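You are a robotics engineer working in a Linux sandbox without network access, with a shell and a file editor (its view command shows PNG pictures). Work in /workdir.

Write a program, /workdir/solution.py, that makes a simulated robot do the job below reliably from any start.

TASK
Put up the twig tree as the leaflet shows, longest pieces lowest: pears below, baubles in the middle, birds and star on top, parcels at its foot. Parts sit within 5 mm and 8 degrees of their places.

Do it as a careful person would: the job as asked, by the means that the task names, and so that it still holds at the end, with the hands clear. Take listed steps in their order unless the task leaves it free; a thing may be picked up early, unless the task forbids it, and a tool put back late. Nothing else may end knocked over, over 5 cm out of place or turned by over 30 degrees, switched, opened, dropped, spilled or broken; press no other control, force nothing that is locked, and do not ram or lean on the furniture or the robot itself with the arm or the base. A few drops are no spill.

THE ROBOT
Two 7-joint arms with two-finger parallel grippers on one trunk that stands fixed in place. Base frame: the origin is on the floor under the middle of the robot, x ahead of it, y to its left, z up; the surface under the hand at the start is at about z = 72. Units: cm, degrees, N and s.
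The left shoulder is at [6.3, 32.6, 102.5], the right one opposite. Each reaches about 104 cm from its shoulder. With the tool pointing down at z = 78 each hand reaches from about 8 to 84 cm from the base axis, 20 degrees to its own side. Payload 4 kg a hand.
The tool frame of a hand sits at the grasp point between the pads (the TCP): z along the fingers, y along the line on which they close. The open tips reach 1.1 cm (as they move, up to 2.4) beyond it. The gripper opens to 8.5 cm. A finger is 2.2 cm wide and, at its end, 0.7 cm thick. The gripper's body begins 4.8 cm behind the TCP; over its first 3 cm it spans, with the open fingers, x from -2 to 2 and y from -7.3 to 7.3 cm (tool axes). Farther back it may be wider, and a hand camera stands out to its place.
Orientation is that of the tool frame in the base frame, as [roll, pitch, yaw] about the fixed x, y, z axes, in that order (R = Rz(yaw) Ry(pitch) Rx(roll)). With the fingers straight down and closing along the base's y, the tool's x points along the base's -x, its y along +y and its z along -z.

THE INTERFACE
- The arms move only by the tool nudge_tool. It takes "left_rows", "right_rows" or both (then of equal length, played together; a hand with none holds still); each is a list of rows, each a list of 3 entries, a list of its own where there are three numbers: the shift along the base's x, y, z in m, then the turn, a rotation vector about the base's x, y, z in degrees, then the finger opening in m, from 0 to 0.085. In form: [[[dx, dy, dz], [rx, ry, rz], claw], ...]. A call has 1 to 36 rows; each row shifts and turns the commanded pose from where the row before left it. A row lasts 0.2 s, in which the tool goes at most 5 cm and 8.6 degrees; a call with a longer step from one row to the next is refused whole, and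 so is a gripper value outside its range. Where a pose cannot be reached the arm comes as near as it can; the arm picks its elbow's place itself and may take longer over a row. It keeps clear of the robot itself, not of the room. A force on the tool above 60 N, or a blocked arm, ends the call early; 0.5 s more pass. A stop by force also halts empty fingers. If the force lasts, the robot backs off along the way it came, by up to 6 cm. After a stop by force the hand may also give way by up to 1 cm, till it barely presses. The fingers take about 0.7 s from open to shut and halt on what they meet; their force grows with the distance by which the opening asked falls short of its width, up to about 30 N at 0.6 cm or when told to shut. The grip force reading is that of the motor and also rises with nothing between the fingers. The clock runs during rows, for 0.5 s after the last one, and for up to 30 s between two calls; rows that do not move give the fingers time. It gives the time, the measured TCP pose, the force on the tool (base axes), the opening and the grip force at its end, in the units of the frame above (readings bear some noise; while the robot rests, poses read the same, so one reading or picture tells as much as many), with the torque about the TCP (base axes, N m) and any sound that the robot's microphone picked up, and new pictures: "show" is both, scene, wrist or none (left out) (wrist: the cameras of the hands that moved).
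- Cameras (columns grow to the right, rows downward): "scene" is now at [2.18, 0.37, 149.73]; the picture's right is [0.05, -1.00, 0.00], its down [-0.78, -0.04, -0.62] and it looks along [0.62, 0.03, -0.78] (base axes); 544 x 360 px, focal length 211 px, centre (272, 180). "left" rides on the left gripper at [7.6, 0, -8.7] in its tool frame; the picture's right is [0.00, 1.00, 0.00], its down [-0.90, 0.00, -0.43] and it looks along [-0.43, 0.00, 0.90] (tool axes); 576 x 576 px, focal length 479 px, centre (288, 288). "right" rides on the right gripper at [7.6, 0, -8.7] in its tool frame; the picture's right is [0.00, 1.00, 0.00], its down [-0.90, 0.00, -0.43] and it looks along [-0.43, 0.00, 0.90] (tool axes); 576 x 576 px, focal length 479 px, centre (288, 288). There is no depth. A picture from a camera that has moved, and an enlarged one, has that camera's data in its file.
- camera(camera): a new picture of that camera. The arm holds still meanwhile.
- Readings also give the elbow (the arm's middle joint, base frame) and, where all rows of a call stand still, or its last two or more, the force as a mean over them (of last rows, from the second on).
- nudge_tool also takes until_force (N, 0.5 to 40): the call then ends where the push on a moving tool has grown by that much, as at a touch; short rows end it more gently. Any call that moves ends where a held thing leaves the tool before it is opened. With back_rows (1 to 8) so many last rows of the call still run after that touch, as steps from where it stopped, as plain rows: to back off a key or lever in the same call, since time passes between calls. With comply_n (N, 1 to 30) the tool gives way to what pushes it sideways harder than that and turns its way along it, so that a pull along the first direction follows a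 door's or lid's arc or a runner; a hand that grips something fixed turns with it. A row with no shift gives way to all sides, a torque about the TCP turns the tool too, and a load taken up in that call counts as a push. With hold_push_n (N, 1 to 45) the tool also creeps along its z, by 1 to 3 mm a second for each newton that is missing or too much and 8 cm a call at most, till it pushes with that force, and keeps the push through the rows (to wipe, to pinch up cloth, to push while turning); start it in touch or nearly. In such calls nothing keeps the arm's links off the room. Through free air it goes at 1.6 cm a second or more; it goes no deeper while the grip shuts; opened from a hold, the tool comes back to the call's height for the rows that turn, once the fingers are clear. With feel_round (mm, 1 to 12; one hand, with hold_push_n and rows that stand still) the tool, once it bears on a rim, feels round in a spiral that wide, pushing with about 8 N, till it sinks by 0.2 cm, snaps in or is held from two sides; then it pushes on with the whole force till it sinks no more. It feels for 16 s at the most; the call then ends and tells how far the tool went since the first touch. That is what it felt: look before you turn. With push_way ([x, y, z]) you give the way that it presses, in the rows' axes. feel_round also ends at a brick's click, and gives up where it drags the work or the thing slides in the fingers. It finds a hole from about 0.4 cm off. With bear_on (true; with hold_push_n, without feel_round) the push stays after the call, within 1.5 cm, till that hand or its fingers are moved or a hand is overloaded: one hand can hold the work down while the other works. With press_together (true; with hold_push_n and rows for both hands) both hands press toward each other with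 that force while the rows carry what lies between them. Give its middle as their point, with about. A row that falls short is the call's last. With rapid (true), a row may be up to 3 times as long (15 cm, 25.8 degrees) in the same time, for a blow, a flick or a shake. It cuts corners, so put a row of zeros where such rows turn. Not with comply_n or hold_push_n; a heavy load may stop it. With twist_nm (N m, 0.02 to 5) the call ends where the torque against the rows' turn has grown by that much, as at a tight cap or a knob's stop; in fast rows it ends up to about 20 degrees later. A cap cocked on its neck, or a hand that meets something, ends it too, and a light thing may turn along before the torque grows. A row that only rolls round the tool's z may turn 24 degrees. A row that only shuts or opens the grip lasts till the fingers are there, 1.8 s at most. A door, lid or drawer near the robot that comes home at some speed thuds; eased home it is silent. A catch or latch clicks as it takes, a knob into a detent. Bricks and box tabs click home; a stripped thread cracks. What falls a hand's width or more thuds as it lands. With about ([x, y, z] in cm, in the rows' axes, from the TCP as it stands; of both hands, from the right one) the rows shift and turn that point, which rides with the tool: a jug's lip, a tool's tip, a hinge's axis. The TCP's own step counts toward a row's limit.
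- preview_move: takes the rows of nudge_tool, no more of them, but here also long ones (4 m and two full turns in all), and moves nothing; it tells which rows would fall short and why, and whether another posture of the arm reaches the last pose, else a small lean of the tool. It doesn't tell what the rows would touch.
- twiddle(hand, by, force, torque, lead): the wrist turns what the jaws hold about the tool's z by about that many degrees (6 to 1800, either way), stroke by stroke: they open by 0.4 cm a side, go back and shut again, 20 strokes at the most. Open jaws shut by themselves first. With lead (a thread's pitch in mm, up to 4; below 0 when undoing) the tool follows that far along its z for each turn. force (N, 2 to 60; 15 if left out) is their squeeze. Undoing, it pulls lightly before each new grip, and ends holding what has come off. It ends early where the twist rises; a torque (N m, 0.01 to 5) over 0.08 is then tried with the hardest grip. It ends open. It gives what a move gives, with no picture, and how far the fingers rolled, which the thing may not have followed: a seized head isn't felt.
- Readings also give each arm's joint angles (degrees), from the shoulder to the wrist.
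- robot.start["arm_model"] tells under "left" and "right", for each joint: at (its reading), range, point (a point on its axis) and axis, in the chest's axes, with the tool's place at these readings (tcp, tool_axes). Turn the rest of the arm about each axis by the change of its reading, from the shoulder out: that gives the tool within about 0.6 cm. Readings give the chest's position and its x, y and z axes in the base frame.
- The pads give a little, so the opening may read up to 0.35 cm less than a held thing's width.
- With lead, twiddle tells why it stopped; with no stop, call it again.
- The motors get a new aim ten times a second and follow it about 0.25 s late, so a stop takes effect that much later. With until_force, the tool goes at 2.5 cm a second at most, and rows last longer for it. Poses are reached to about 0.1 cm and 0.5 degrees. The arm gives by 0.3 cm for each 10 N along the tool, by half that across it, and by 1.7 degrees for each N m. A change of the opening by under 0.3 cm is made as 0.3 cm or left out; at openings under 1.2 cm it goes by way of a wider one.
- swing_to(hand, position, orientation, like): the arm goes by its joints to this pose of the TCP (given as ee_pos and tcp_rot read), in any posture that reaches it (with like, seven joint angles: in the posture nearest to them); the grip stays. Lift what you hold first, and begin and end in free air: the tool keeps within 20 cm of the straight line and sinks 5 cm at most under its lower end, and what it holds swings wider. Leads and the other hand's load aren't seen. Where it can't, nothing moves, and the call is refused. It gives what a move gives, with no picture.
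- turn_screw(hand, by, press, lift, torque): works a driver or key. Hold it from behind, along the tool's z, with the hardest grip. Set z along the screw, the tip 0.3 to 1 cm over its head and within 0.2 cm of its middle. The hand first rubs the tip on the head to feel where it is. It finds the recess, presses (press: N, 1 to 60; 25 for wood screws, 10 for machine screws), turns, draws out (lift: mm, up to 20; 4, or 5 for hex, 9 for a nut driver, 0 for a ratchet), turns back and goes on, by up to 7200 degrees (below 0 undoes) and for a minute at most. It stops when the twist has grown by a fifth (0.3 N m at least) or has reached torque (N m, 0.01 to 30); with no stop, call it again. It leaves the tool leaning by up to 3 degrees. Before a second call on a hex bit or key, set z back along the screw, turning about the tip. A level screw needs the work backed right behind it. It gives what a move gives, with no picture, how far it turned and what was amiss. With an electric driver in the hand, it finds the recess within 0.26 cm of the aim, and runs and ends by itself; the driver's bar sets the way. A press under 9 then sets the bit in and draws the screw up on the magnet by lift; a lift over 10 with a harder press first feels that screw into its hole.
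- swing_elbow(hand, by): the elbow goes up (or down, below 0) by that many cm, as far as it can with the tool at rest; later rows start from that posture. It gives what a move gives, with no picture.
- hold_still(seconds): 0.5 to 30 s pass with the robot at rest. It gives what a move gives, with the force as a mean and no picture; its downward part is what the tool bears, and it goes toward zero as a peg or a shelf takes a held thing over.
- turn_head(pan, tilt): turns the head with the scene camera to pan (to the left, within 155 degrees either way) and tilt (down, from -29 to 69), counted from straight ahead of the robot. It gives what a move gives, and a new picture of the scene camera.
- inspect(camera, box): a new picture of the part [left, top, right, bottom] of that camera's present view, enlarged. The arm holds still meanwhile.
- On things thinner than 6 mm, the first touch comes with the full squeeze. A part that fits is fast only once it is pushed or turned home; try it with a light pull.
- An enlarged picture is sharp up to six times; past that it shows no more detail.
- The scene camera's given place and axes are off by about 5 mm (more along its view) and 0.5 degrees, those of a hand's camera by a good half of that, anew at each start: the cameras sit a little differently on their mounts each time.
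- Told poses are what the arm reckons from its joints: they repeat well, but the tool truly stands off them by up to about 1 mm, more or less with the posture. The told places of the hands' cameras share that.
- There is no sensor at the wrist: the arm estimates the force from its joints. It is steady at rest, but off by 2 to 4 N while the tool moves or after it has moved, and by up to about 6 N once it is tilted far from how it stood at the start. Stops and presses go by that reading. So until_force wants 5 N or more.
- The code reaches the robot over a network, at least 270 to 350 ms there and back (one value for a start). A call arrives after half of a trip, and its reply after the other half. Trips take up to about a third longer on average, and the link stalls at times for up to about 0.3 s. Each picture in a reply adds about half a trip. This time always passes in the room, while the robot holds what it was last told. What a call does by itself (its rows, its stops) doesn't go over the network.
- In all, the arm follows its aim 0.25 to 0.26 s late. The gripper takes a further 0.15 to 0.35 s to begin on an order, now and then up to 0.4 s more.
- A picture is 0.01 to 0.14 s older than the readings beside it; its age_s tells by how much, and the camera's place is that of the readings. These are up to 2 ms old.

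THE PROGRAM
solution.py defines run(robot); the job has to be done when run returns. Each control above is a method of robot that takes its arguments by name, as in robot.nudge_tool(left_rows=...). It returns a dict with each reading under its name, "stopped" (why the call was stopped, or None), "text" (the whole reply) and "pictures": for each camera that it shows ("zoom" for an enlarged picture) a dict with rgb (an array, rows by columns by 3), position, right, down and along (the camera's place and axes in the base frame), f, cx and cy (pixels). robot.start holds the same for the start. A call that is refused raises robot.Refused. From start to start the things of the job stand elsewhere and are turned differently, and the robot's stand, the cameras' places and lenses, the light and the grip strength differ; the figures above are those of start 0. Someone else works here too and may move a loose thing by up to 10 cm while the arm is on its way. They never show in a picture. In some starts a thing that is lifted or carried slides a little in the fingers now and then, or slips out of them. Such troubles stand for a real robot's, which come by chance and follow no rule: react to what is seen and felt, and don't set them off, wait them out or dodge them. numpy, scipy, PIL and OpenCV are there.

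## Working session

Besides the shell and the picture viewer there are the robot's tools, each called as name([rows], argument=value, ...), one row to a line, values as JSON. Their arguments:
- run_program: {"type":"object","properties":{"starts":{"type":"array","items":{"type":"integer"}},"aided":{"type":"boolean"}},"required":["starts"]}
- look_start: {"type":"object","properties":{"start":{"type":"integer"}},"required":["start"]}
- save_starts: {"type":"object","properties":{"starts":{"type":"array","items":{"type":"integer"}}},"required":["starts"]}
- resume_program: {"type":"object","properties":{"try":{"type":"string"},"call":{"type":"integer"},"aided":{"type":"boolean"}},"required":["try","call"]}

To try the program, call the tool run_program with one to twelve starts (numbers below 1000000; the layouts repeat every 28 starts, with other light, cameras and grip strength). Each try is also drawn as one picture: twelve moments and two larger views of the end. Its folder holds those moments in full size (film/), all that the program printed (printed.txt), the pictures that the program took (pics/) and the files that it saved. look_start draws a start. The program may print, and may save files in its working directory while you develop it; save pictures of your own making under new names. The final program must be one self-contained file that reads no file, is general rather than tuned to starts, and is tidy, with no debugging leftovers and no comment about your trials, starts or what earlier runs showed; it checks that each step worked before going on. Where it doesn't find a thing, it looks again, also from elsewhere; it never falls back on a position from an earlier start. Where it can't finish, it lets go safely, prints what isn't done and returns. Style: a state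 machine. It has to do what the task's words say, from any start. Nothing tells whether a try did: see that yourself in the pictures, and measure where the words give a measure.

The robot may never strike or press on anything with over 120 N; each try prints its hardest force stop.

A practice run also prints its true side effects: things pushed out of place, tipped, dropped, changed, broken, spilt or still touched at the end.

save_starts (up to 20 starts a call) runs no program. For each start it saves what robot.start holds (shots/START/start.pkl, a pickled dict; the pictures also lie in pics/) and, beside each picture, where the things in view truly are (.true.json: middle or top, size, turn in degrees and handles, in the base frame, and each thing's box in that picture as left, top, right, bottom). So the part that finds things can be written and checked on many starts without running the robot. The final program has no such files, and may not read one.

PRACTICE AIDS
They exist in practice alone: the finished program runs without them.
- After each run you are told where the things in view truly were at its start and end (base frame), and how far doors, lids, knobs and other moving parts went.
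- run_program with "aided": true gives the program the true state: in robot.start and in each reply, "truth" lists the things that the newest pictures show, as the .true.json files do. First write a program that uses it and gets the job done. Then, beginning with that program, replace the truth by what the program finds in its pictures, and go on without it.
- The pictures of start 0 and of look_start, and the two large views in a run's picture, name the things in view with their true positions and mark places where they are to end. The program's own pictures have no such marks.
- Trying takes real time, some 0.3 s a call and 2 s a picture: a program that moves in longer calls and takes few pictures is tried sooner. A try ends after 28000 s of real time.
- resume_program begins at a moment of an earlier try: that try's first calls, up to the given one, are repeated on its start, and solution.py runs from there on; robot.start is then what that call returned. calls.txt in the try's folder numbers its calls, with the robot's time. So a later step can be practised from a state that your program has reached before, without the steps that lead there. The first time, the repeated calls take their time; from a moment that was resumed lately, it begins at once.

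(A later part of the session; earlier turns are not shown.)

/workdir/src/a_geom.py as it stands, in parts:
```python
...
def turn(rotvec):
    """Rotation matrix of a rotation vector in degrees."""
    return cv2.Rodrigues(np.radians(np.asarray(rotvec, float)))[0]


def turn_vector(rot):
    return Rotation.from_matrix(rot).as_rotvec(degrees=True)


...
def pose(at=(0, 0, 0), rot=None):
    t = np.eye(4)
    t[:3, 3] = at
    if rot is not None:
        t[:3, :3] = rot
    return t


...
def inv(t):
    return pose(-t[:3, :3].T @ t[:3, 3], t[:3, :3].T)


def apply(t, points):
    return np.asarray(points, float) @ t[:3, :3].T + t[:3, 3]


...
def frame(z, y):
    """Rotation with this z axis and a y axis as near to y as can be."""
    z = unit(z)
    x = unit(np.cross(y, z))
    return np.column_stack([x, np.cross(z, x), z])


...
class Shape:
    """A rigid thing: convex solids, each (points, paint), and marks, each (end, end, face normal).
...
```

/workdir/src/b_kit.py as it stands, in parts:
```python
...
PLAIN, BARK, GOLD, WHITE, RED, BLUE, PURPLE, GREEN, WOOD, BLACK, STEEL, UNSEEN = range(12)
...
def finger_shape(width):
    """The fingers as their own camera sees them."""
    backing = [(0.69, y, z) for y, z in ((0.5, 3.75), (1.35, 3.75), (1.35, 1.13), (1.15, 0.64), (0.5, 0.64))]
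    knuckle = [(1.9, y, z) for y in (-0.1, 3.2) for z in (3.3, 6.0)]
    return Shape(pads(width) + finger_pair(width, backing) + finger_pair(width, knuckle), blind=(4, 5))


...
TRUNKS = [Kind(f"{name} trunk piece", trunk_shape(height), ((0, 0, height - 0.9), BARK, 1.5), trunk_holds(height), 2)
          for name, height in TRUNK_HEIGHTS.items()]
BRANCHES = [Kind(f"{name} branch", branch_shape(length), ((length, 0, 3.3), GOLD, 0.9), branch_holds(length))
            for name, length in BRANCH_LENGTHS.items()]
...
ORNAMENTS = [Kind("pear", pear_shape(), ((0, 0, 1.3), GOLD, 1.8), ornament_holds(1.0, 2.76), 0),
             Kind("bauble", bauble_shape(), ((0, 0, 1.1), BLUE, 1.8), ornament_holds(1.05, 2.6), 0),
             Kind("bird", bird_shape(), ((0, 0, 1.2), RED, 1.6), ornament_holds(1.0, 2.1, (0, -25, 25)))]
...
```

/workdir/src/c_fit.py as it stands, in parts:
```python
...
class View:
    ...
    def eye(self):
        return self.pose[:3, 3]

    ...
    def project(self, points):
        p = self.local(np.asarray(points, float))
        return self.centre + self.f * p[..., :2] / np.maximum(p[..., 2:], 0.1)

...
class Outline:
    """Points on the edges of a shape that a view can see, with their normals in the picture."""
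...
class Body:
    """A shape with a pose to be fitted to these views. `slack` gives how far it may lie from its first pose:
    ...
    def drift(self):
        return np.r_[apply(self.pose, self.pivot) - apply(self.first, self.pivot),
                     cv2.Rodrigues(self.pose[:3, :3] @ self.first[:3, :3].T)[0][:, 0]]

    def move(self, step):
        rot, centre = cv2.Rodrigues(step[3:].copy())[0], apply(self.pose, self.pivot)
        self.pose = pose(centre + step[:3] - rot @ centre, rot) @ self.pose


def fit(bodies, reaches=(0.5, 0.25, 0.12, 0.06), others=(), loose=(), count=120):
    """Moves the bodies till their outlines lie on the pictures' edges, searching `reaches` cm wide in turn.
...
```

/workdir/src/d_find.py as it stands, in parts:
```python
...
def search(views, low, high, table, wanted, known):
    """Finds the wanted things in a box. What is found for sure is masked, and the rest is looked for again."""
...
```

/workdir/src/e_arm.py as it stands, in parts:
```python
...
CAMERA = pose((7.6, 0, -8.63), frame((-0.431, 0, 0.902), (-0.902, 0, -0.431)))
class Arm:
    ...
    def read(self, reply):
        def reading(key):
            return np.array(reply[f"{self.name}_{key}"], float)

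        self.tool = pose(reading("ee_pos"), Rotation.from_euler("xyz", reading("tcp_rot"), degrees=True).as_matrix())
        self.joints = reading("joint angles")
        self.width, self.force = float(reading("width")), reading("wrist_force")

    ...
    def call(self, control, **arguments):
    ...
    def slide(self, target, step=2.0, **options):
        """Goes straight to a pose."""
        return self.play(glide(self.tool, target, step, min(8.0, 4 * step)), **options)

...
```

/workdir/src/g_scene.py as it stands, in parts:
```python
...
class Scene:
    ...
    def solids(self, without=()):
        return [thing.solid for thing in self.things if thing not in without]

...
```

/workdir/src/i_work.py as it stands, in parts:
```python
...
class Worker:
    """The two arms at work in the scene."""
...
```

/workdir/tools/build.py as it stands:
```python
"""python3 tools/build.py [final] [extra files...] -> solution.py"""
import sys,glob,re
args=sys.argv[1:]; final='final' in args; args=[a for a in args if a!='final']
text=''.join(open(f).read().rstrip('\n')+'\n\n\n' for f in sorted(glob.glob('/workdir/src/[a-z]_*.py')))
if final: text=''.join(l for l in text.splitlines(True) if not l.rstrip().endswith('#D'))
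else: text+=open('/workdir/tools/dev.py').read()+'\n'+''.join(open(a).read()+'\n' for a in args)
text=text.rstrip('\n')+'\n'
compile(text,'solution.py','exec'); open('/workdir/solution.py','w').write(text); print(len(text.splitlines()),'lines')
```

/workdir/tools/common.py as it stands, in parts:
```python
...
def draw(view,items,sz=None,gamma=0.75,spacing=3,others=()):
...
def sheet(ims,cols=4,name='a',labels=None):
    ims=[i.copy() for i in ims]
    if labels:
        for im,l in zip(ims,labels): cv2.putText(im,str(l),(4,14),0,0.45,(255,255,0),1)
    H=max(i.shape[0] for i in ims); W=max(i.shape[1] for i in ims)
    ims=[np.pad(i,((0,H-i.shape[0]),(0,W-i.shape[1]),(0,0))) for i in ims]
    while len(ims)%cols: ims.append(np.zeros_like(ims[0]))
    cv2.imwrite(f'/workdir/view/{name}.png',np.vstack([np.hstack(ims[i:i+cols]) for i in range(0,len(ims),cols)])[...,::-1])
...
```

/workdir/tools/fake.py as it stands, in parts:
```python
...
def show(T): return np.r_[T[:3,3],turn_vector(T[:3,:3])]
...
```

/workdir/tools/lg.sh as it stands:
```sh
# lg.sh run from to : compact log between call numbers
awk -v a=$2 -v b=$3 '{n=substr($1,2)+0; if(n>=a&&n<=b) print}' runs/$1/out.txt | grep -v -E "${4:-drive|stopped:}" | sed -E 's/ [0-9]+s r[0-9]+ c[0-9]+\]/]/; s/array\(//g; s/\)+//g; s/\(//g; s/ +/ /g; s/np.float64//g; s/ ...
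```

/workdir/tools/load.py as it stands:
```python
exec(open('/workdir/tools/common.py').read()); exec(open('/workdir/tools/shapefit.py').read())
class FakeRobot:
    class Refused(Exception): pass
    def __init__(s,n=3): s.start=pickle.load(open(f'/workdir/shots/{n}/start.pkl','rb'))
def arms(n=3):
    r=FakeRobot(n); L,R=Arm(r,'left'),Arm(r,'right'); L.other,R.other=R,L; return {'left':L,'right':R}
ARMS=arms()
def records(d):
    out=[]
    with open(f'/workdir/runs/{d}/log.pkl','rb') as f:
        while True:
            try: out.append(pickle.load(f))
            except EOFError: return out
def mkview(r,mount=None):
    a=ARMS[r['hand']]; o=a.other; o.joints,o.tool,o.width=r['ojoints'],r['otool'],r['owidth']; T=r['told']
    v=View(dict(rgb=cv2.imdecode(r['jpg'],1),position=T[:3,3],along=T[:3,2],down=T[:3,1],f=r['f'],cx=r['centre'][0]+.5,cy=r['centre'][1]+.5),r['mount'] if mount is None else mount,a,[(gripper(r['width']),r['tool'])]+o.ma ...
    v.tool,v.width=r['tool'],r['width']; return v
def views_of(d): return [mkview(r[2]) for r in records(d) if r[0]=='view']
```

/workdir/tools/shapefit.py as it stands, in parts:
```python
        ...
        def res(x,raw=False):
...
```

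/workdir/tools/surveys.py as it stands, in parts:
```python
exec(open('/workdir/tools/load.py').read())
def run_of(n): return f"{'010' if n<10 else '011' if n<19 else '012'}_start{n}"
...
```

```bash
cd /workdir && ls runs | tail -8; grep -n "TROUBLE" runs/013_start1/out.txt | cut -c1-120 | head -20; echo; grep -n "TROUBLE" runs/013_start24/out.txt | cut -c1-120 | head -24; echo; grep -n "TROUBLE" runs/013_start21/out.txt | cut -c1-120; echo;  grep -n "TROUBLE" runs/013_start3/out.txt | cut -c1-120
```

```text
012_start24
012_start25
012_start26
012_start27
013_start1
013_start21
013_start24
013_start3
96:[116 234s r186 c31] !! TROUBLE a move was stopped: stopped in row 7 (right hand): the held thing left the tool; the c
167:[186 428s r336 c45] !! TROUBLE the long branch is not held as it should be
174:[189 433s r340 c46] !! TROUBLE the long branch is not held as it should be
181:[192 438s r345 c46] !! TROUBLE the long branch is not held as it should be
276:[291 656s r511 c57] !! TROUBLE the medium branch is not where it was
294:[304 682s r527 c59] !! TROUBLE the left arm finds no way
333:[345 796s r612 c65] !! TROUBLE the short trunk piece is not held as it should be
382:[396 919s r715 c72] !! TROUBLE the short branch is not held as it should be
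396:[410 953s r749 c74] !! TROUBLE the short branch is not held as it should be
401:[411 957s r752 c74] !! TROUBLE there is no free place for the short branch
406:[412 960s r755 c74] !! TROUBLE there is no free place for the short branch
411:[413 963s r757 c74] !! TROUBLE there is no free place for the short branch
417:[414 964s r758 c75] !! TROUBLE there is no free place for the short branch
423:[415 965s r760 c75] !! TROUBLE there is no free place for the short branch
429:[416 967s r761 c75] !! TROUBLE there is no free place for the short branch
435:[417 968s r762 c75] !! TROUBLE there is no free place for the short branch
441:[418 969s r763 c75] !! TROUBLE there is no free place for the short branch
447:[419 971s r764 c75] !! TROUBLE there is no free place for the short branch
453:[420 972s r766 c76] !! TROUBLE there is no free place for the short branch
459:[421 973s r767 c76] !! TROUBLE there is no free place for the short branch

120:[144 306s r239 c31] !! TROUBLE the long branch is not held as it should be
127:[148 314s r246 c32] !! TROUBLE the long branch is not held as it should be
134:[151 319s r250 c32] !! TROUBLE the long branch is not held as it should be
142:[158 334s r262 c33] !! TROUBLE the long branch is not where it was
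209:[221 450s r362 c44] !! TROUBLE the long branch does not go in
288:[295 582s r471 c49] !! TROUBLE a move was stopped: stopped in row 9 (left hand): the held thing left the tool; the c
350:[365 702s r573 c62] !! TROUBLE the right arm finds no way
430:[451 895s r739 c75] !! TROUBLE the short branch is not held as it should be
435:[452 899s r743 c75] !! TROUBLE there is no free place for the short branch
440:[453 902s r745 c75] !! TROUBLE there is no free place for the short branch
445:[454 905s r748 c75] !! TROUBLE there is no free place for the short branch
450:[455 908s r750 c75] !! TROUBLE there is no free place for the short branch
455:[456 911s r753 c76] !! TROUBLE there is no free place for the short branch
460:[457 914s r755 c76] !! TROUBLE there is no free place for the short branch
465:[458 916s r758 c76] !! TROUBLE there is no free place for the short branch
470:[459 920s r761 c76] !! TROUBLE there is no free place for the short branch
476:[460 922s r762 c76] !! TROUBLE there is no free place for the short branch
482:[461 923s r763 c77] !! TROUBLE there is no free place for the short branch
488:[462 924s r764 c77] !! TROUBLE there is no free place for the short branch
494:[463 926s r766 c77] !! TROUBLE there is no free place for the short branch
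499:[464 929s r769 c77] !! TROUBLE there is no free place for the short branch
505:[465 930s r771 c77] !! TROUBLE there is no free place for the short branch
511:[466 932s r772 c78] !! TROUBLE there is no free place for the short branch
517:[467 933s r773 c78] !! TROUBLE there is no free place for the short branch

175:[199 446s r355 c53] !! TROUBLE the long branch is not held as it should be
182:[203 453s r360 c54] !! TROUBLE the long branch is not held as it should be
189:[206 458s r365 c54] !! TROUBLE the long branch is not held as it should be
224:[237 528s r415 c56] !! TROUBLE the medium trunk piece is not held as it should be

106:[127 245s r198 c34] !! TROUBLE the white parcel cannot be gripped where it lies
189:[210 433s r342 c41] !! TROUBLE the long branch is not held as it should be
196:[214 440s r348 c42] !! TROUBLE the long branch is not held as it should be
203:[217 445s r352 c42] !! TROUBLE the long branch is not held as it should be
384:[407 896s r708 c62] !! TROUBLE the base is not where it was
395:[415 916s r727 c64] !! TROUBLE the pear is not held as it should be
405:[425 946s r759 c67] !! TROUBLE the base is not where it was
428:[444 995s r804 c70] !! TROUBLE the base is not where it was
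440:[453 1016s r831 c72] !! TROUBLE the base is not where it was
492:[505 1132s r975 c79] !! TROUBLE the bauble is not held as it should be
499:[508 1138s r982 c80] !! TROUBLE the bauble is not held as it should be
506:[511 1144s r991 c80] !! TROUBLE the bauble is not held as it should be
542:[543 1217s r1070 c83] !! TROUBLE the bauble is not held as it should be
549:[546 1222s r1076 c84] !! TROUBLE the bauble is not held as it should be
594:[587 1297s r1160 c87] !! TROUBLE the base is not where it was
605:[594 1310s r1177 c89] !! TROUBLE the base is not where it was
616:[602 1323s r1192 c91] !! TROUBLE the base is not where it was
```

```bash
cd /workdir && bash tools/lg.sh 013_start1 340 415 | head -60
```

```text
[340] grip right short trunk piece 1.92 1.91 [0.2 1.8 -0.2]
[341] == CARRY short trunk piece
[341] == SEAT short trunk piece
[345] measure short trunk piece [113] 9 [[0.32], [209], [0.22, -0.01, -0.22, -0.04, -8.78, 0.21], [0.7], [77], [0.04, 0.02, -0.02, 0.04, -0.04, 0.61]]
[345] !! TROUBLE the short trunk piece is not held as it should be
[345] == RECOVER short trunk piece
[346] == CHOOSE short trunk piece
[346] == CARRY short trunk piece
[346] == SEAT short trunk piece
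[348] measure short trunk piece [114] 7 [[0.72], [195], [0.05, -0.01, -0.87, -0.24, 0.59, -0. ], [0.68], [79], [0.04, 0., -0.02, 0.02, -0.03, 0.69]]
[354] measure short trunk piece [115, 116] 0 [[0.7, 0.7], [196, 103], [0.09, -0.08, -0.07, -0.98, -0.59, -0.03], [0.57, 0.68], [67, 98], [0.01, 0.03, 0.04, 0.06, -0.16, -0.45]]
[354] hover [0.1 -0.08 -0.1 -0.98 -0.7 0.34]
[355] push None [0.01 -0. -0.01 -0.09 0. -0.06] [-0.5 1. 0.3]
[359] == VERIFY short trunk piece
[359] SITS short trunk piece [117, 118] [[0.81, 0.73], [221, 181], [0.83, 0.71], [52, 82]] [0.01 -0.02 -0.02 0.1 0.37 0.03]
[359] == CHOOSE short trunk piece
[359] options [5.1, 8.0, 6.5, 7.4]
[359] == PICK_UP short branch
[359] pick short branch [68.95 12.14 72.74] 5.1 right 0.7 2.0999999999999996 [0.14 0.16 -0.98]
[361] confirm short branch 0.63, [136], 0, [0.24, 0., -0.06, -0.88, 0.92, -0.96]
[363] grip right short branch 0.7 0.88 [-1.5 0.8 2.7]
[364] == CARRY short branch
[364] == HAND_OVER short branch
[366] measure short branch [120] 9 [[0.44], [110], [-0., 0.09, 0.03, 0.59, 0.55, -1.39]]
[370] measure short branch [121, 122] 0 [[0.77, 0.65], [118, 109], [-0.04, -0.33, -0.01, -9.92, 1.68, -3.19]]
[372] grip left short branch 1.3 1.28 [1.1 -1.2 0.1]
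[374] == CARRY short branch
[374] == SEAT short branch
[376] measure short branch [123] 0 [[0.64], [95], [0.02, -0.04, -0.1, -0.37, 0.05, -0.01], [0.74], [221], [-0.06, 0., 0., 0., -0.09, -0.03]]
[381] measure short branch [124, 125] 0 [[0.68, 0.87], [106, 124], [-0.06, -0.02, -0.05, -0.09, -0.58, 0.04], [0.74, 0.72], [209, 131], [-0.02, -0., -0., 0.19, 0.1, 0.06]]
[381] hover [0. 0.03 0. -0.57 -0.66 -0.01]
[382] push None [0.05 0.05 -0.04 0.21 -0.36 -0. ] [0.6 -2.1 0.5]
[386] == VERIFY short branch
[386] SITS short branch [126, 127] [[0.81, 0.82], [124, 98], [0.74, 0.76], [181, 86]] [0.09 -0.02 0.02 -0.28 1.15 -0.36]
[386] == CHOOSE short branch
[386] options [7.4]
[386] == PICK_UP short branch
[386] pick short branch [60.58 20.46 72.73] 7.4 left 0.7 2.0999999999999996 [-0.13 -0.03 -0.99]
[389] confirm short branch 0.61, [138], 0, [-0.05, 0.05, -0.11, 0.1, -0.84, -0.68]
[391] grip left short branch 0.7 0.84 [-0.1 0. -0.1]
[392] == CARRY short branch
[392] == HAND_OVER short branch
[396] measure short branch [129] 9 [[0.35], [97], [-0.13, -0.08, 0.21, -0.85, 5.63, 1.74]]
[396] !! TROUBLE the short branch is not held as it should be
[396] == RECOVER short branch
[397] == CHOOSE short branch
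[397] == CARRY short branch
[397] == HAND_OVER short branch
[400] measure short branch [130] 9 [[0.42], [97], [-0.05, -0.08, 0.24, -1.77, 5.3, 0.68]]
[403] measure short branch [131, 132] 0 [[0.85, 0.79], [104, 86], [0.13, 0.13, -0.22, -0.4, -4.31, -1.17]]
[405] grip right short branch 1.3 1.28 [-0.2 1.4 0.4]
[407] == CARRY short branch
[407] == SEAT short branch
[410] measure short branch [133] 9 [[0.26], [120], [0.02, -0.02, -0.04, -0.07, -1.07, -0.04], [0.81], [159], [-0.15, -0.15, 0.09, -0.05, 0.34, 0.44]]
[410] !! TROUBLE the short branch is not held as it should be
[410] == RECOVER short branch
[411] == CHOOSE short branch
[411] == CARRY short branch
[411] == PUT_DOWN short branch
[411] !! TROUBLE there is no free place for the short branch
```

```bash
cd /workdir && grep -B1 "not held" runs/013_start*/out.txt | grep measure | sed -E 's/runs.013_start//; s/out.txt-//; s/ [0-9]+s r[0-9]+ c[0-9]+\]/]/; s/array\(//g; s/\)+//g; s/\(//g; s/ +/ /g' | cut -c1-150
cat > exp/v1.py <<'E'
exec(open('/workdir/tools/load.py').read())
import re
ims=[];labs=[]
for n in (1,24,21,3):
    R=[r for r in records(f'013_start{n}') if r[0]=='view']
    L=open(f'/workdir/runs/013_start{n}/out.txt').read().split('\n')
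    last=-9
    for a,b in zip(L,L[1:]):
        if 'not held' in b:
            k=int(re.search(r'\[(\d+)[,\]]',a[a.index('measure'):]).group(1))
            if k-last>2:
                v=mkview(R[k][2]); ims.append(cv2.resize((255*(v.rgb[150:500,113:463]/255.)**.75).astype(np.uint8),(300,300),interpolation=cv2.INTER_AREA)); labs.append(f'{n}:{k} '+a.split('measure ')[1][:12])
            last=k
sheet(ims,4,labels=labs)
E
python3 exp/v1.py
```

```text
1/[186] measure long branch [63] 9 [[0.18], [58], [-0.1 , 0.02, -0.11, -0.04, 1.43, 0.1 ], [0.6], [193], [ 0.08, 0.17, 0.01, -0.1 , -0.03, 0.07]]
1/[189] measure long branch [64] 9 [[0.2], [58], [-0.1 , -0.03, -0.04, -0.02, 0.66, -0.16], [0.62], [194], [-0.02, 0.17, 0.02, -0.05, -0.09, 0.02]]
1/[192] measure long branch [65] 9 [[0.24], [53], [ 0.12, -0.01, 0.09, 0.02, -2.02, -0.19], [0.62], [194], [-0.02, 0.17, -0.02, -0.09, -0. , 0.03]]
1/[345] measure short trunk piece [113] 9 [[0.32], [209], [ 0.22, -0.01, -0.22, -0.04, -8.78, 0.21], [0.7], [77], [ 0.04, 0.02, -0.02, 0.04, -0.04, 0.
1/[396] measure short branch [129] 9 [[0.35], [97], [-0.13, -0.08, 0.21, -0.85, 5.63, 1.74]]
1/[410] measure short branch [133] 9 [[0.26], [120], [ 0.02, -0.02, -0.04, -0.07, -1.07, -0.04], [0.81], [159], [-0.15, -0.15, 0.09, -0.05, 0.34, 0.44
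21/[199] measure long branch [65] 9 [[0.23], [48], [-0.06, -0.01, 0.04, 0.05, 0.07, -0.25], [0.94], [164], [-0.25, -0.14, 0. , 0.15, -0.46, 0.06]]
21/[203] measure long branch [66] 9 [[0.18], [48], [-0.01, 0.01, 0.02, 0.03, -0.58, 0.02], [0.94], [163], [-0.25, -0.16, 0.01, 0.16, -0.51, 0.1 ]]
21/[206] measure long branch [67] 9 [[0.23], [48], [-0.06, 0. , -0.02, 0.01, 0.16, 0.01], [0.92], [164], [-0.28, -0.14, 0.02, 0.13, -0.48, 0.06]]
21/[237] measure medium trunk piece [76] 9 [[0.24], [178], [-0.05, 0.04, -0.01, -0.14, -0.51, -0.22], [0.77], [84], [-0.13, -0.13, 0.04, -0.06, -0.04,
24/[144] measure long branch [51] 9 [[0.2], [56], [ 0.06, 0.02, 0.06, -0.02, -0.54, 0.31], [0.55], [194], [ 0.18, -0.18, -0.01, 0.08, 0.02, -0.2 ]]
24/[148] measure long branch [52] 9 [[0.26], [47], [ 0.23, 0.02, 0.07, -0.05, -3.68, 0.27], [0.59], [192], [ 0.19, -0.19, 0.01, 0.08, -0.01, -0.21]]
24/[151] measure long branch [53] 9 [[0.2], [52], [ 0.06, 0.01, 0.11, -0.01, -0.43, 0.16], [0.47], [194], [-0.05, -0.2 , 0.01, 0.07, -0.12, -0.31]]
24/[451] measure short branch [169, 170] 9 [[0.47, 0.24], [107, 72], [-0.27, 0.01, 0.18, 0.04, 2.39, -0.06], [0.77, 0.79], [167, 147], [-0. , -0.01, 0
3/[210] measure long branch [79] 9 [[0.22], [71], [-0.07, 0.01, -0.02, -0.1 , -0.75, 0.54], [0.82], [142], [ 0.04, -0.26, 0.07, -0.03, 0.4 , 0.22]]
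3/[214] measure long branch [80] 9 [[0.15], [72], [ 0.01, 0.01, -0.06, 0.02, -2.27, -0.07], [0.81], [142], [ 0.03, -0.26, 0.09, -0. , 0.39, 0.16]]
3/[217] measure long branch [81] 9 [[0.29], [74], [-0. , 0.04, -0.08, -0.13, 1.88, 1.14], [0.79], [140], [ 0.04, -0.26, 0.07, 0. , 0.37, 0.18]]
3/[415] measure pear [144] 9 [[0.38], [70], [ 0.07, 0.01, -0.06, 1.04, -4.68, -0.48], [0.83], [112], [ 0.22, 0.07, -0.11, -0. , 0. , -1.33]]
3/[505] measure bauble [176] 9 [[0.4], [88], [ 0.01, -0.03, -0.06, -0.05, -2.03, -0.01], [0.93], [59], [ 0.07, -0.09, 0.01, -0.18, 0.01, 0.83]]
3/[508] measure bauble [177] 9 [[0.33], [88], [-0.02, -0.01, -0.03, -1.21, -1.31, -0.24], [0.9], [48], [-0.02, 0.05, 0. , -0.01, -0.02, 0.26]]
3/[511] measure bauble [178] 9 [[0.37], [86], [ 0.31, 0.21, -0.2 , 0.29, 0.33, -0.16], [0.79], [37], [ 0.11, -0.01, 0.02, -0.05, 0.05, 0.25]]
3/[543] measure bauble [187] 9 [[0.38], [89], [-0.02, 0.17, 0.09, 2.66, 0.43, -0.09], [0.35], [109], [-0.01, 0.3 , -0.01, 0.11, -0.03, -2.55]]
3/[546] measure bauble [188] 9 [[0.39], [86], [-0.12, -0.16, -0.04, -1.77, -0.79, -0.44], [0.28], [108], [ 0.04, 0.05, -0. , 0.01, -0.01, -0.41]]
```

View /workdir/view/a.png

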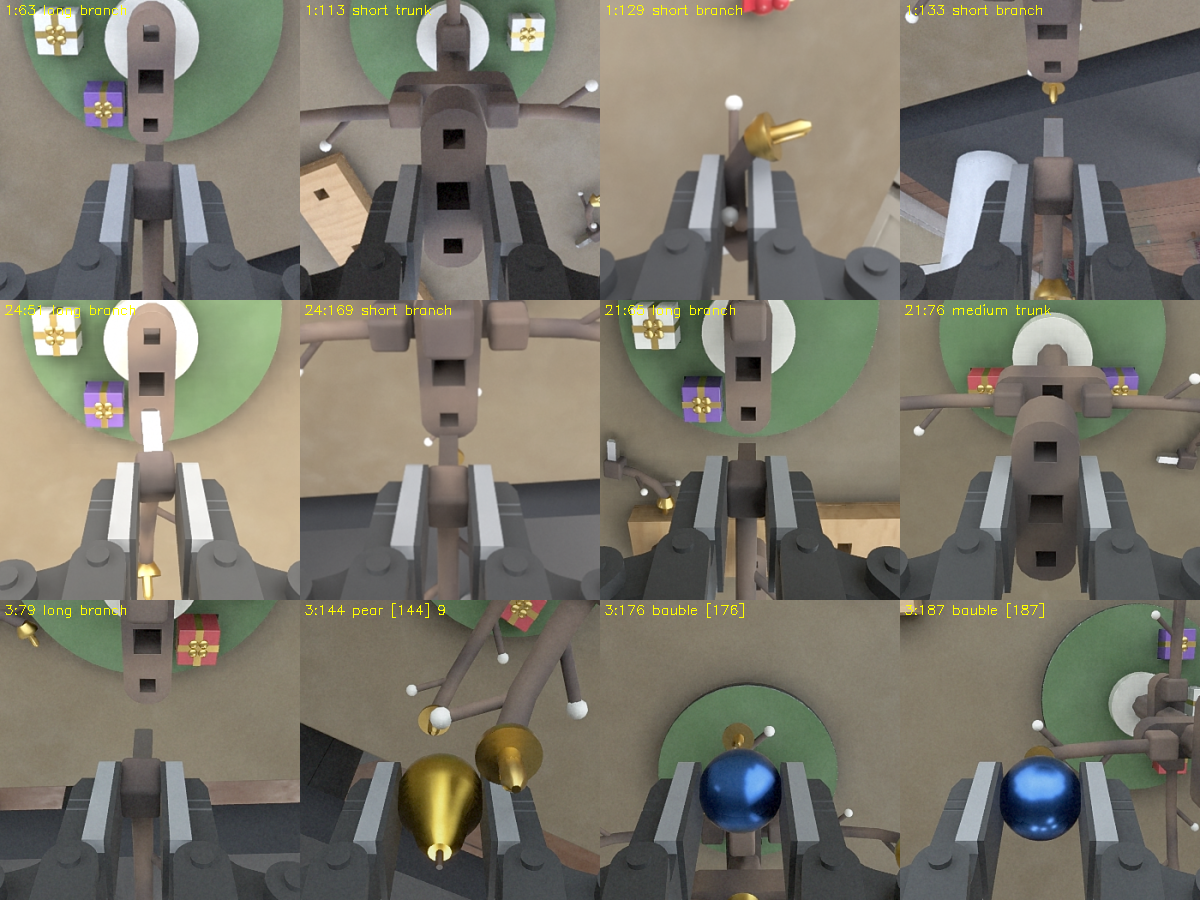

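```bash
cd /workdir && cat > exp/v2.py <<'E'
exec(open('/workdir/tools/load.py').read())
cases=[(1,63,BRANCHES[0]),(21,65,BRANCHES[0]),(3,79,BRANCHES[0]),(1,133,BRANCHES[2]),(21,76,TRUNKS[1]),(3,176,ORNAMENTS[1])]
ims=[];labs=[]
for n,k,kind in cases:
    R=[r for r in records(f'013_start{n}') if r[0]=='view']; v=mkview(R[k][2])
    out=[]
    for h in kind.firm_holds:
        P=v.tool@inv(h.tool)
        if P[2,2]<0.98 or h.cost>1.1: continue
        b=Body(kind.shape,P,[v],(0.25,0.04,0.25,.6,6,.6),v.tool[:3,:3],h.spot); fit([b],(0.45,0.3,0.15,0.08,0.05)); out.append((b.score,b))
    out.sort(key=lambda x:-x[0]); b=out[0][1]
    print(n,k,[round(o[0],2) for o in out],b.seen,np.round(b.drift(),2), np.round(inv(v.tool)@b.pose,2)[:3,3], np.round(np.r_[R[k][2]['mount'][:3,3],turn_vector(R[k][2]['mount'][:3,:3])],2))
    im=draw(v,[(kind.shape,b.pose),(finger_shape(v.width),v.tool)],sz=1152,spacing=4)
    v2=mkview(R[k][2]); v2.masks=[]
    o=Outline(finger_shape(v.width),v.tool,v2,3)
    for p in ((v.project(apply(v.tool,o.points))+.5)*2-.5).round().astype(int): im[p[1],p[0]]=(255,0,255)
    ims.append(im[480:930,376:776]); labs.append(f'{n}:{k}')
sheet(ims,3,labels=labs)
E
python3 exp/v2.py
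```

```text
1 63 [0.23, 0.2] [57] [ 0.04 -0.05 -0.14 -0.02 -0.05  0.  ] [0.1  0.03 2.91] [ 0.05 -0.12  0.13 -0.12 -0.29 -0.19]
21 65 [0.44, 0.21] [54] [-0.08  0.   -0.03  0.02  0.   -0.01] [ 0.02 -0.08  2.81] [-0.01  0.02 -0.34 -0.22  0.14  0.06]
3 79 [0.21, 0.14] [74] [-0.04 -0.02 -0.07  0.    0.04 -0.  ] [0.21 0.02 2.97] [ 0.51 -0.06  0.2  -0.12 -0.38 -0.06]
1 133 [0.27, 0.2] [119] [-0.07 -0.    0.03  0.01  0.02  0.  ] [0.5  0.03 2.92] [ 0.05 -0.12  0.13 -0.12 -0.29 -0.19]
21 76 [0.25, 0.23] [179] [-0.09  0.03 -0.03 -0.   -0.    0.  ] [-0.07 -0.03  5.92] [-0.01  0.02 -0.34 -0.22  0.14  0.06]
3 176 [0.43, 0.43] [90] [ 0.08  0.07 -0.19  0.04 -0.   -0.  ] [-0.2   0.08  2.99] [ 0.51 -0.06  0.2  -0.12 -0.38 -0.06]
```

View /workdir/view/a.png

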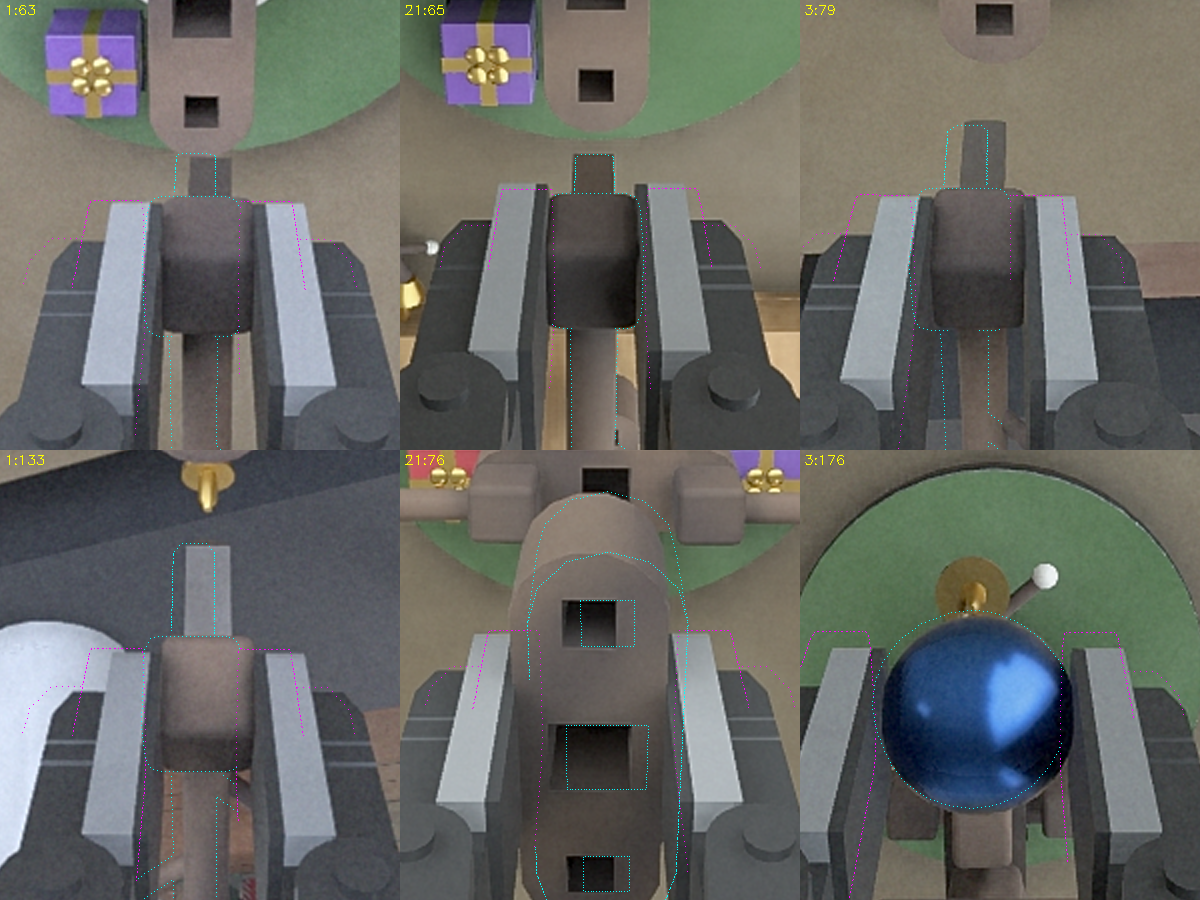

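```bash
cd /workdir && cat > exp/v3.py <<'E'
exec(open('/workdir/tools/load.py').read())
def one(width,s):
    sh=finger_shape(width); idx=[0,2,4] if s<0 else [1,3,5]
    return Shape([(sh.solids[i],BLACK) for i in idx],blind=(2,))
for n in map(int,sys.argv[1:]):
  R=[r for r in records(f'013_start{n}') if r[0]=='view']
  for hand in ('left','right'):
    mount=[r[2]['mount'] for r in R if r[2]['hand']==hand][-1]; print(n,hand,np.round(np.r_[mount[:3,3],turn_vector(mount[:3,:3])],2)); c=0; lastw=None
    for r in R:
        d=r[2]
        if d['hand']!=hand or d['f']>520: continue
        if lastw is not None and abs(d['width']-lastw)<0.05: continue
        lastw=d['width']
        if d['width']>5: continue
        v=mkview(d,mount); v.masks=[]; res=[]
        for s in (-1,1):
            best=None
            for dy in (0,-.2,.2):
                b=Body(one(d['width'],s),v.tool,[v],(0.001,0.3,0.3,0.001,0.001,0.001),v.tool[:3,:3]); b.move(np.r_[v.tool[:3,1]*dy,0,0,0]); fit([b],(0.2,0.1,0.05,0.03),count=300)
                if best is None or b.score>best.score: best=b
            res+=[*(inv(v.tool)@best.pose)[1:3,3],best.score]
        print('  ',r[1],'w',d['width'],'L y,z,s',np.round(res[:3],2),'R',np.round(res[3:],2),'tool y up',round(v.tool[2,1],2)); c+=1
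        if c>13: break
E
python3 exp/v3.py 1 21
```

```text
1 left [ 0.3   0.22 -0.11  0.2   0.32  0.16]
   0 w 3.0 L y,z,s [-0.02  0.01  0.87] R [ 0.01 -0.01  0.91] tool y up 0.0
   52 w 1.01 L y,z,s [-0.05  0.06  0.86] R [-0.12  0.06  0.88] tool y up -0.27
   86 w 1.91 L y,z,s [ 0.04 -0.01  0.52] R [-0.01 -0.03  0.54] tool y up -0.04
   89 w 3.36 L y,z,s [ 0.02 -0.21  0.92] R [-0.02 -0.2   0.89] tool y up -0.01
   92 w 1.32 L y,z,s [ 0.07 -0.11  0.7 ] R [-0.06 -0.1   0.86] tool y up -0.01
   95 w 2.69 L y,z,s [ 0.03 -0.07  0.91] R [ 0.01 -0.09  0.86] tool y up -0.01
   107 w 1.28 L y,z,s [ 0.05 -0.18  0.73] R [-0.04 -0.18  0.87] tool y up -0.01
   110 w 2.69 L y,z,s [-0.   -0.08  0.92] R [-0.01 -0.09  0.79] tool y up 0.01
   123 w 1.28 L y,z,s [ 0.06 -0.02  0.8 ] R [-0.02 -0.01  0.88] tool y up -0.0
   126 w 2.73 L y,z,s [-0.03  0.07  0.91] R [-0.02  0.07  0.92] tool y up 0.02
   129 w 0.84 L y,z,s [-0.15 -0.14  0.71] R [-0.27 -0.15  0.67] tool y up 0.48
1 right [ 0.05 -0.12  0.13 -0.12 -0.29 -0.19]
   1 w 3.0 L y,z,s [ 0.   -0.01  0.95] R [-0.    0.    0.94] tool y up 0.0
   27 w 2.39 L y,z,s [ 0.25 -0.4   0.63] R [ 0.03 -0.39  0.57] tool y up 0.0
   30 w 3.8 L y,z,s [ 0.13 -0.34  0.85] R [ 0.   -0.32  0.87] tool y up 0.01
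   33 w 2.39 L y,z,s [ 0.05 -0.14  0.67] R [-0.1  -0.15  0.66] tool y up -0.0
   36 w 3.8 L y,z,s [ 0.02 -0.19  0.86] R [-0.04 -0.17  0.94] tool y up 0.0
   39 w 2.39 L y,z,s [ 0.28 -0.25  0.67] R [ 0.13 -0.23  0.66] tool y up 0.01
   42 w 3.8 L y,z,s [ 0.23 -0.1   0.94] R [ 0.17 -0.09  0.89] tool y up 0.01
   46 w 0.0 L y,z,s [ 0.16 -0.3   0.47] R [-0.34 -0.3   0.74] tool y up -0.22
   55 w 1.95 L y,z,s [ 0.04 -0.02  0.62] R [-0.04 -0.02  0.68] tool y up -0.01
   60 w 3.36 L y,z,s [ 0.01 -0.11  0.94] R [-0.04 -0.1   0.95] tool y up -0.02
   63 w 1.32 L y,z,s [ 0.28 -0.06  0.8 ] R [ 0.16 -0.06  0.78] tool y up -0.0
   67 w 2.73 L y,z,s [ 0.   -0.05  0.93] R [-0.05 -0.05  0.91] tool y up 0.01
   68 w 1.28 L y,z,s [ 0.02 -0.08  0.81] R [-0.08 -0.08  0.82] tool y up 0.0
   71 w 2.69 L y,z,s [ 0.01 -0.06  0.94] R [-0.01 -0.04  0.95] tool y up -0.01
21 left [-0.01  0.24 -0.43 -0.06  0.14 -0.17]
   0 w 2.97 L y,z,s [0.   0.01 0.92] R [0.   0.01 0.95] tool y up -0.0
   37 w 2.42 L y,z,s [0.03 0.11 0.7 ] R [-0.08  0.11  0.59] tool y up -0.0
   40 w 3.81 L y,z,s [0.01 0.08 0.93] R [0.01 0.08 0.89] tool y up -0.01
   55 w 1.29 L y,z,s [-0.03  0.07  0.9 ] R [-0.1   0.09  0.8 ] tool y up 0.01
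   60 w 2.69 L y,z,s [-0.05  0.15  0.89] R [-0.01  0.16  0.84] tool y up 0.0
   89 w 0.73 L y,z,s [0.02 0.27 0.83] R [-0.05  0.26  0.83] tool y up 0.68
   104 w 0.84 L y,z,s [0.02 0.1  0.91] R [-0.06  0.1   0.76] tool y up 0.46
   116 w 1.29 L y,z,s [ 0.05 -0.02  0.9 ] R [-0.02 -0.    0.85] tool y up -0.0
   119 w 2.69 L y,z,s [0.04 0.13 0.84] R [0.08 0.15 0.88] tool y up 0.01
   122 w 1.12 L y,z,s [0.02 0.11 0.75] R [-0.03  0.12  0.75] tool y up -0.01
   125 w 2.62 L y,z,s [-0.03  0.11  0.93] R [0.01 0.11 0.86] tool y up -0.01
21 right [-0.01  0.02 -0.34 -0.22  0.14  0.06]
   1 w 3.04 L y,z,s [-0.    0.    0.97] R [-0.    0.    0.95] tool y up 0.0
   31 w 2.42 L y,z,s [0.04 0.04 0.62] R [-0.1   0.03  0.62] tool y up 0.0
   34 w 3.81 L y,z,s [0.01 0.04 0.89] R [-0.03  0.02  0.87] tool y up 0.0
   43 w 2.42 L y,z,s [-0.1   0.14  0.59] R [-0.21  0.15  0.66] tool y up 0.01
   46 w 3.81 L y,z,s [-0.16  0.24  0.89] R [-0.15  0.22  0.96] tool y up 0.01
   49 w 1.93 L y,z,s [-0.1   0.14  0.56] R [-0.13  0.13  0.62] tool y up -0.0
   52 w 3.36 L y,z,s [-0.11  0.19  0.89] R [-0.07  0.17  0.92] tool y up 0.0
   65 w 1.33 L y,z,s [-0.06  0.14  0.87] R [-0.17  0.13  0.81] tool y up 0.0
   69 w 2.69 L y,z,s [-0.06 -0.08  0.9 ] R [-0.1  -0.07  0.89] tool y up -0.0
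   70 w 1.33 L y,z,s [ 0.04 -0.13  0.73] R [-0.13 -0.15  0.85] tool y up -0.0
   73 w 2.69 L y,z,s [-0.07 -0.16  0.95] R [-0.12 -0.16  0.91] tool y up -0.02
   76 w 1.93 L y,z,s [-0.19 -0.1   0.55] R [-0.29 -0.09  0.52] tool y up -0.01
   80 w 3.36 L y,z,s [-0.01  0.    0.93] R [-0.03 -0.01  0.89] tool y up -0.01
   83 w 1.33 L y,z,s [0.1  0.01 0.8 ] R [-0.03 -0.    0.83] tool y up -0.0
```

```bash
cd /workdir && cat > exp/v4.py <<'E'
exec(open('/workdir/tools/load.py').read())
R=[r for r in records('013_start1') if r[0]=='view']
for k in (0,1,27,30,33,36,39,42,55,60,63,64,65,67,68,71,113,114,129,133):
    d=R[k][2]; T=inv(CAMERA)@inv(d['tool'])@d['told']; print(k,d['hand'],d['call'],np.round(np.r_[T[:3,3],turn_vector(T[:3,:3])],2))
E
python3 exp/v4.py; sed -n 185,190p runs/013_start1/calls.txt | cut -c1-200
```

```text
0 left 4 [ 0.05 -0.06  0.02  0.08  0.05  0.  ]
1 right 7 [-0.1  -0.07 -0.08  0.11 -0.01 -0.08]
27 right 66 [ 0.04  0.15 -0.04  0.05 -0.   -0.04]
30 right 76 [-0.03  0.11  0.    0.03 -0.01 -0.08]
33 right 85 [-0.13  0.02 -0.06  0.11  0.02 -0.05]
36 right 94 [-0.1   0.03 -0.08  0.07 -0.01 -0.07]
39 right 102 [ 0.13  0.05 -0.1  -0.01 -0.14 -0.16]
42 right 110 [ 0.09 -0.03 -0.02 -0.02  0.03 -0.03]
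55 right 160 [-0.1  -0.07 -0.1   0.06 -0.01 -0.03]
60 right 173 [-0.11 -0.02 -0.01  0.03 -0.01 -0.04]
63 right 186 [ 0.14 -0.06 -0.13  0.02 -0.06 -0.11]
64 right 189 [ 0.12  0.   -0.08  0.05 -0.01 -0.08]
65 right 192 [ 0.16 -0.03 -0.09  0.    0.03 -0.07]
67 right 201 [-0.15 -0.02 -0.08  0.21  0.11 -0.06]
68 right 206 [-0.12 -0.04 -0.04  0.03 -0.06 -0.15]
71 right 216 [-0.1  -0.05 -0.01  0.06 -0.02 -0.12]
113 right 345 [-0.09 -0.05 -0.08  0.05  0.07 -0.02]
114 right 348 [-0.14  0.01 -0.06  0.12  0.11 -0.08]
129 left 396 [-0.17 -0.02 -0.05 -0.06  0.09 -0.05]
133 right 410 [ 0.13 -0.01 -0.05  0.06  0.   -0.07]
185 428.3 s nudge_tool
186 428.7 s camera
187 431.9 s nudge_tool
188 433.2 s nudge_tool
189 433.5 s camera
190 436.9 s nudge_tool
```

```bash
cd /workdir && cat > exp/settle.py <<'E'
def run(robot):
    w=Worker(robot); L,R=w.arms
    def told(r,name):
        p=r['pictures'][name]; return pose(p['position'],frame(p['along'],p['down']))@inv(CAMERA)
    a=R
    print('start',show(inv(a.tool)@told(robot.start,'right')))
    for k,(by,rot,step) in enumerate([((5,3,-8),(0,0,20),4),((-3,4,-5),(0,-20,0),4),((0,0,1),(0,0,0),.5),((.1,0.1,0),(0,0,0.5),.5),((6,-8,3),(10,0,-40),4),((0,0,-2),(0,0,0),.5)]):
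        goal=pose(a.tool[:3,3]+by,turn(rot)@a.tool[:3,:3]); a.slide(goal,step)
        print(k,'after move',show(inv(goal)@a.tool))
        r=a.call('camera',camera='right'); 
        if k==0: print(list(r.keys()),r['text'][:600])
        print('   cam      ',show(inv(goal)@told(r,'right')),'read',show(inv(goal)@a.tool))
        a.call('hold_still',seconds=0.5); print('   still    ',show(inv(goal)@a.tool))
        r=a.call('camera',camera='right'); print('   cam      ',show(inv(goal)@told(r,'right')))
        a.call('hold_still',seconds=2); print('   still    ',show(inv(goal)@a.tool))
        r=a.call('nudge_tool',right_rows=[[[0,0,0],[0,0,0],0.085]],show='wrist'); print('   zero row ',show(inv(goal)@a.tool), show(inv(goal)@told(r,'right')) if 'right' in r['pictures'] else list(r['pictures']))
E
python3 tools/build.py exp/settle.py
```

```text
2359 lines
```

run_program(starts=[1], aided=true)

```text
start 1: the program ran to its end; ended at 50 s after 36 calls; force stops 0; side effects: none; picture: runs/014_start1/film.png
truly, at the start (base frame, cm): tree base middle [43.1, 7.2, 74.6], turned 158.0 degrees; tiny parcel middle [52.2, -31.7, 73.2], turned -6.0 degrees; tiny parcel middle [48.1, -41.6, 73.2], turned -179.0 degrees; tiny parcel middle [53.3, -23.0, 73.2], turned -100.0 degrees; long trunk piece middle [65.6, -15.6, 76.0], turned 177.0 degrees; long branch middle [36.1, 32.7, 73.1], turned -69.0 degrees; tree pear middle [61.4, -22.8, 73.9], turned -84.0 degrees; long branch middle [40.8, 23.6, 73.1], turned 167.0 degrees; tree pear middle [65.4, -30.8, 73.9], turned -170.0 degrees; medium trunk piece middle [42.4, -10.4, 75.3], turned 51.0 degrees; medium branch middle [71.2, 23.9, 75.7], turned -90.0 degrees; tree bauble middle [67.3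, -24.4, 73.2], turned -73.0 degrees; medium branch middle [73.0, -1.2, 72.9], turned -134.0 degrees; tree bauble middle [73.1, -16.5, 73.2], turned -90.0 degrees; short trunk piece middle [60.1, -10.2, 75.2], turned -89.0 degrees; short branch middle [62.5, 21.8, 73.1], turned 68.0 degrees
truly, at the end (base frame, cm): tree base middle [43.1, 7.2, 74.6], turned 158.0 degrees; tiny parcel middle [52.2, -31.7, 73.2], turned -6.0 degrees; tiny parcel middle [48.1, -41.6, 73.2], turned -179.0 degrees; tiny parcel middle [53.3, -23.0, 73.2], turned -100.0 degrees; long trunk piece middle [65.6, -15.6, 76.0], turned 177.0 degrees; long branch middle [36.1, 32.7, 73.1], turned -69.0 degrees; tree pear middle [61.4, -22.8, 73.9], turned -84.0 degrees; long branch middle [40.8, 23.6, 73.1], turned 167.0 degrees; tree pear middle [65.4, -30.8, 73.9], turned -170.0 degrees; medium trunk piece middle [42.4, -10.4, 75.3], turned 51.0 degrees; medium branch middle [71.2, 23.9, 75.7], turned -90.0 degrees; tree bauble middle [67.3, -24.4, 73.2], turned -73.0 degrees; medium branch middle [73.0, -1.2, 72.9], turned -134.0 degrees; tree bauble middle [73.1, -16.5, 73.2], turned -90.0 degrees; short trunk piece middle [60.1, -10.2, 75.2], turned -89.0 degrees; short branch middle [62.5, 21.8, 73.1], turned 68.0 degrees
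start [ 0.09 -0.09 -0.07  0.02  0.03 -0.1 ]
0 after move [ 0.04  0.    0.02 -0.    0.1   0.2 ]
['stopped', 'text', 'taken', 'truth', 'pictures'] taken
   cam       [ 0.19 -0.11 -0.03  0.    0.08  0.14] read [ 0.04  0.    0.02 -0.    0.1   0.2 ]
   still     [ 0.06 -0.01 -0.01 -0.   -0.    0.2 ]
   cam       [ 0.2  -0.09 -0.03  0.    0.07  0.15]
   still     [ 0.06 -0.01 -0.01 -0.   -0.    0.2 ]
   zero row  [ 0.06 -0.01 -0.01 -0.   -0.    0.2 ] [ 0.2  -0.09 -0.03  0.    0.07  0.15]
1 after move [-0.02  0.03  0.    0.23 -0.18 -0.29]
   cam       [ 0.08 -0.06  0.    0.08 -0.17 -0.31] read [-0.02  0.03  0.    0.23 -0.18 -0.29]
   still     [-0.06  0.01  0.04  0.13 -0.18 -0.29]
   cam       [ 0.09 -0.05  0.    0.07 -0.15 -0.32]
   still     [-0.06  0.01  0.04  0.13 -0.18 -0.29]
   zero row  [-0.06  0.01  0.04  0.13 -0.18 -0.29] [ 0.09 -0.05  0.    0.07 -0.15 -0.32]
2 after move [ 0.04 -0.01 -0.01  0.   -0.1   0.01]
   cam       [ 0.19 -0.05 -0.06 -0.05  0.   -0.03] read [ 0.04 -0.01 -0.01  0.   -0.1   0.01]
   still     [ 0.06 -0.01  0.01  0.    0.    0.  ]
   cam       [ 0.19 -0.04 -0.05 -0.06  0.01 -0.04]
   still     [ 0.06 -0.01  0.01  0.    0.    0.  ]
   zero row  [ 0.06 -0.01  0.01  0.    0.    0.  ] [ 0.19 -0.04 -0.05 -0.06  0.01 -0.04]
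3 after move [-0.03  0.03 -0.01 -0.   -0.   -0.  ]
   cam       [ 0.12 -0.06 -0.07 -0.06  0.02 -0.05] read [-0.03  0.03 -0.01 -0.   -0.   -0.  ]
   still     [-0.01  0.02 -0.01 -0.   -0.   -0.  ]
   cam       [ 0.12 -0.06 -0.07 -0.05  0.02 -0.05]
   still     [-0.01  0.02 -0.01 -0.   -0.   -0.  ]
   zero row  [-0.01  0.02 -0.01 -0.   -0.   -0.  ] [ 0.12 -0.06 -0.07 -0.05  0.02 -0.04]
4 after move [-0.11 -0.02  0.   -0.23  0.43  0.06]
   cam       [-0.01 -0.1  -0.03 -0.28  0.4  -0.19] read [-0.11 -0.02  0.   -0.23  0.43  0.06]
   still     [-0.07 -0.01  0.01 -0.19  0.34 -0.14]
   cam       [-0.   -0.09 -0.04 -0.27  0.39 -0.23]
   still     [-0.07 -0.01  0.01 -0.19  0.34 -0.14]
   zero row  [-0.07 -0.01  0.01 -0.19  0.34 -0.14] [-0.   -0.09 -0.04 -0.27  0.39 -0.23]
5 after move [ 0.01  0.04  0.03 -0.03  0.01 -0.09]
   cam       [ 0.04 -0.05 -0.05 -0.07  0.05 -0.11] read [ 0.01  0.04  0.03 -0.03  0.01 -0.09]
   still     [-0.02  0.03  0.01  0.    0.    0.  ]
   cam       [ 0.03 -0.05 -0.06 -0.07  0.04 -0.1 ]
   still     [-0.02  0.04  0.01  0.    0.    0.  ]
   zero row  [-0.02  0.04  0.01  0.    0.    0.  ] [ 0.03 -0.05 -0.06 -0.07  0.04 -0.1 ]
```

```bash
cd /workdir && cat > exp/v5.py <<'E'
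exec(open('/workdir/tools/load.py').read())
for n in (1,21,3,24):
  R=[r[2] for r in records(f'013_start{n}') if r[0]=='view']
  for hand in ('left','right'):
    D=[d for d in R if d['hand']==hand]
    A=np.vstack([np.hstack([np.eye(3),d['tool'][:3,:3]]) for d in D]); b=np.concatenate([d['told'][:3,3]-apply(d['tool'],CAMERA[:3,3]) for d in D])
    x=np.linalg.lstsq(A,b,rcond=None)[0]; 
    br=np.concatenate([turn_vector(d['told'][:3,:3]@(d['tool']@CAMERA)[:3,:3].T) for d in D]); xr=np.linalg.lstsq(A,br,rcond=None)[0]
    print(n,hand,len(D),'pos',x.round(2),'rms',b.std().round(3),(b-A@x).std().round(3),' rot',xr.round(2),br.std().round(3),(br-A@xr).std().round(3))
E
python3 exp/v5.py
```

```text
1 left 55 pos [-0.03  0.08 -0.08  0.04 -0.01 -0.03] rms 0.079 0.03  rot [ 0.01  0.    0.04 -0.01  0.04 -0.03] 0.093 0.088
1 right 79 pos [-0.06 -0.11  0.01  0.03 -0.   -0.03] rms 0.074 0.029  rot [ 0.01  0.01  0.07  0.01  0.05 -0.01] 0.088 0.077
21 left 71 pos [ 0.06 -0.02 -0.07  0.04 -0.   -0.04] rms 0.06 0.034  rot [0.01 0.05 0.01 0.   0.05 0.01] 0.084 0.076
21 right 94 pos [-0.01  0.09  0.01  0.03  0.01 -0.03] rms 0.057 0.028  rot [-0.    0.05 -0.03  0.01  0.05 -0.01] 0.083 0.07
3 left 93 pos [-0.05  0.06 -0.06  0.04 -0.   -0.03] rms 0.067 0.027  rot [-0.03 -0.03  0.07 -0.    0.04 -0.  ] 0.091 0.073
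3 right 128 pos [-0.02 -0.11 -0.02  0.03 -0.   -0.06] rms 0.072 0.032  rot [-0.03 -0.02  0.04 -0.    0.05 -0.02] 0.087 0.072
24 left 98 pos [-0.06  0.01 -0.06  0.03  0.   -0.03] rms 0.046 0.031  rot [ 0.09  0.02 -0.03 -0.    0.05  0.01] 0.095 0.079
24 right 73 pos [ 0.05 -0.09 -0.    0.04 -0.   -0.04] rms 0.083 0.037  rot [ 0.08  0.02 -0.11  0.    0.02 -0.06] 0.118 0.097
```

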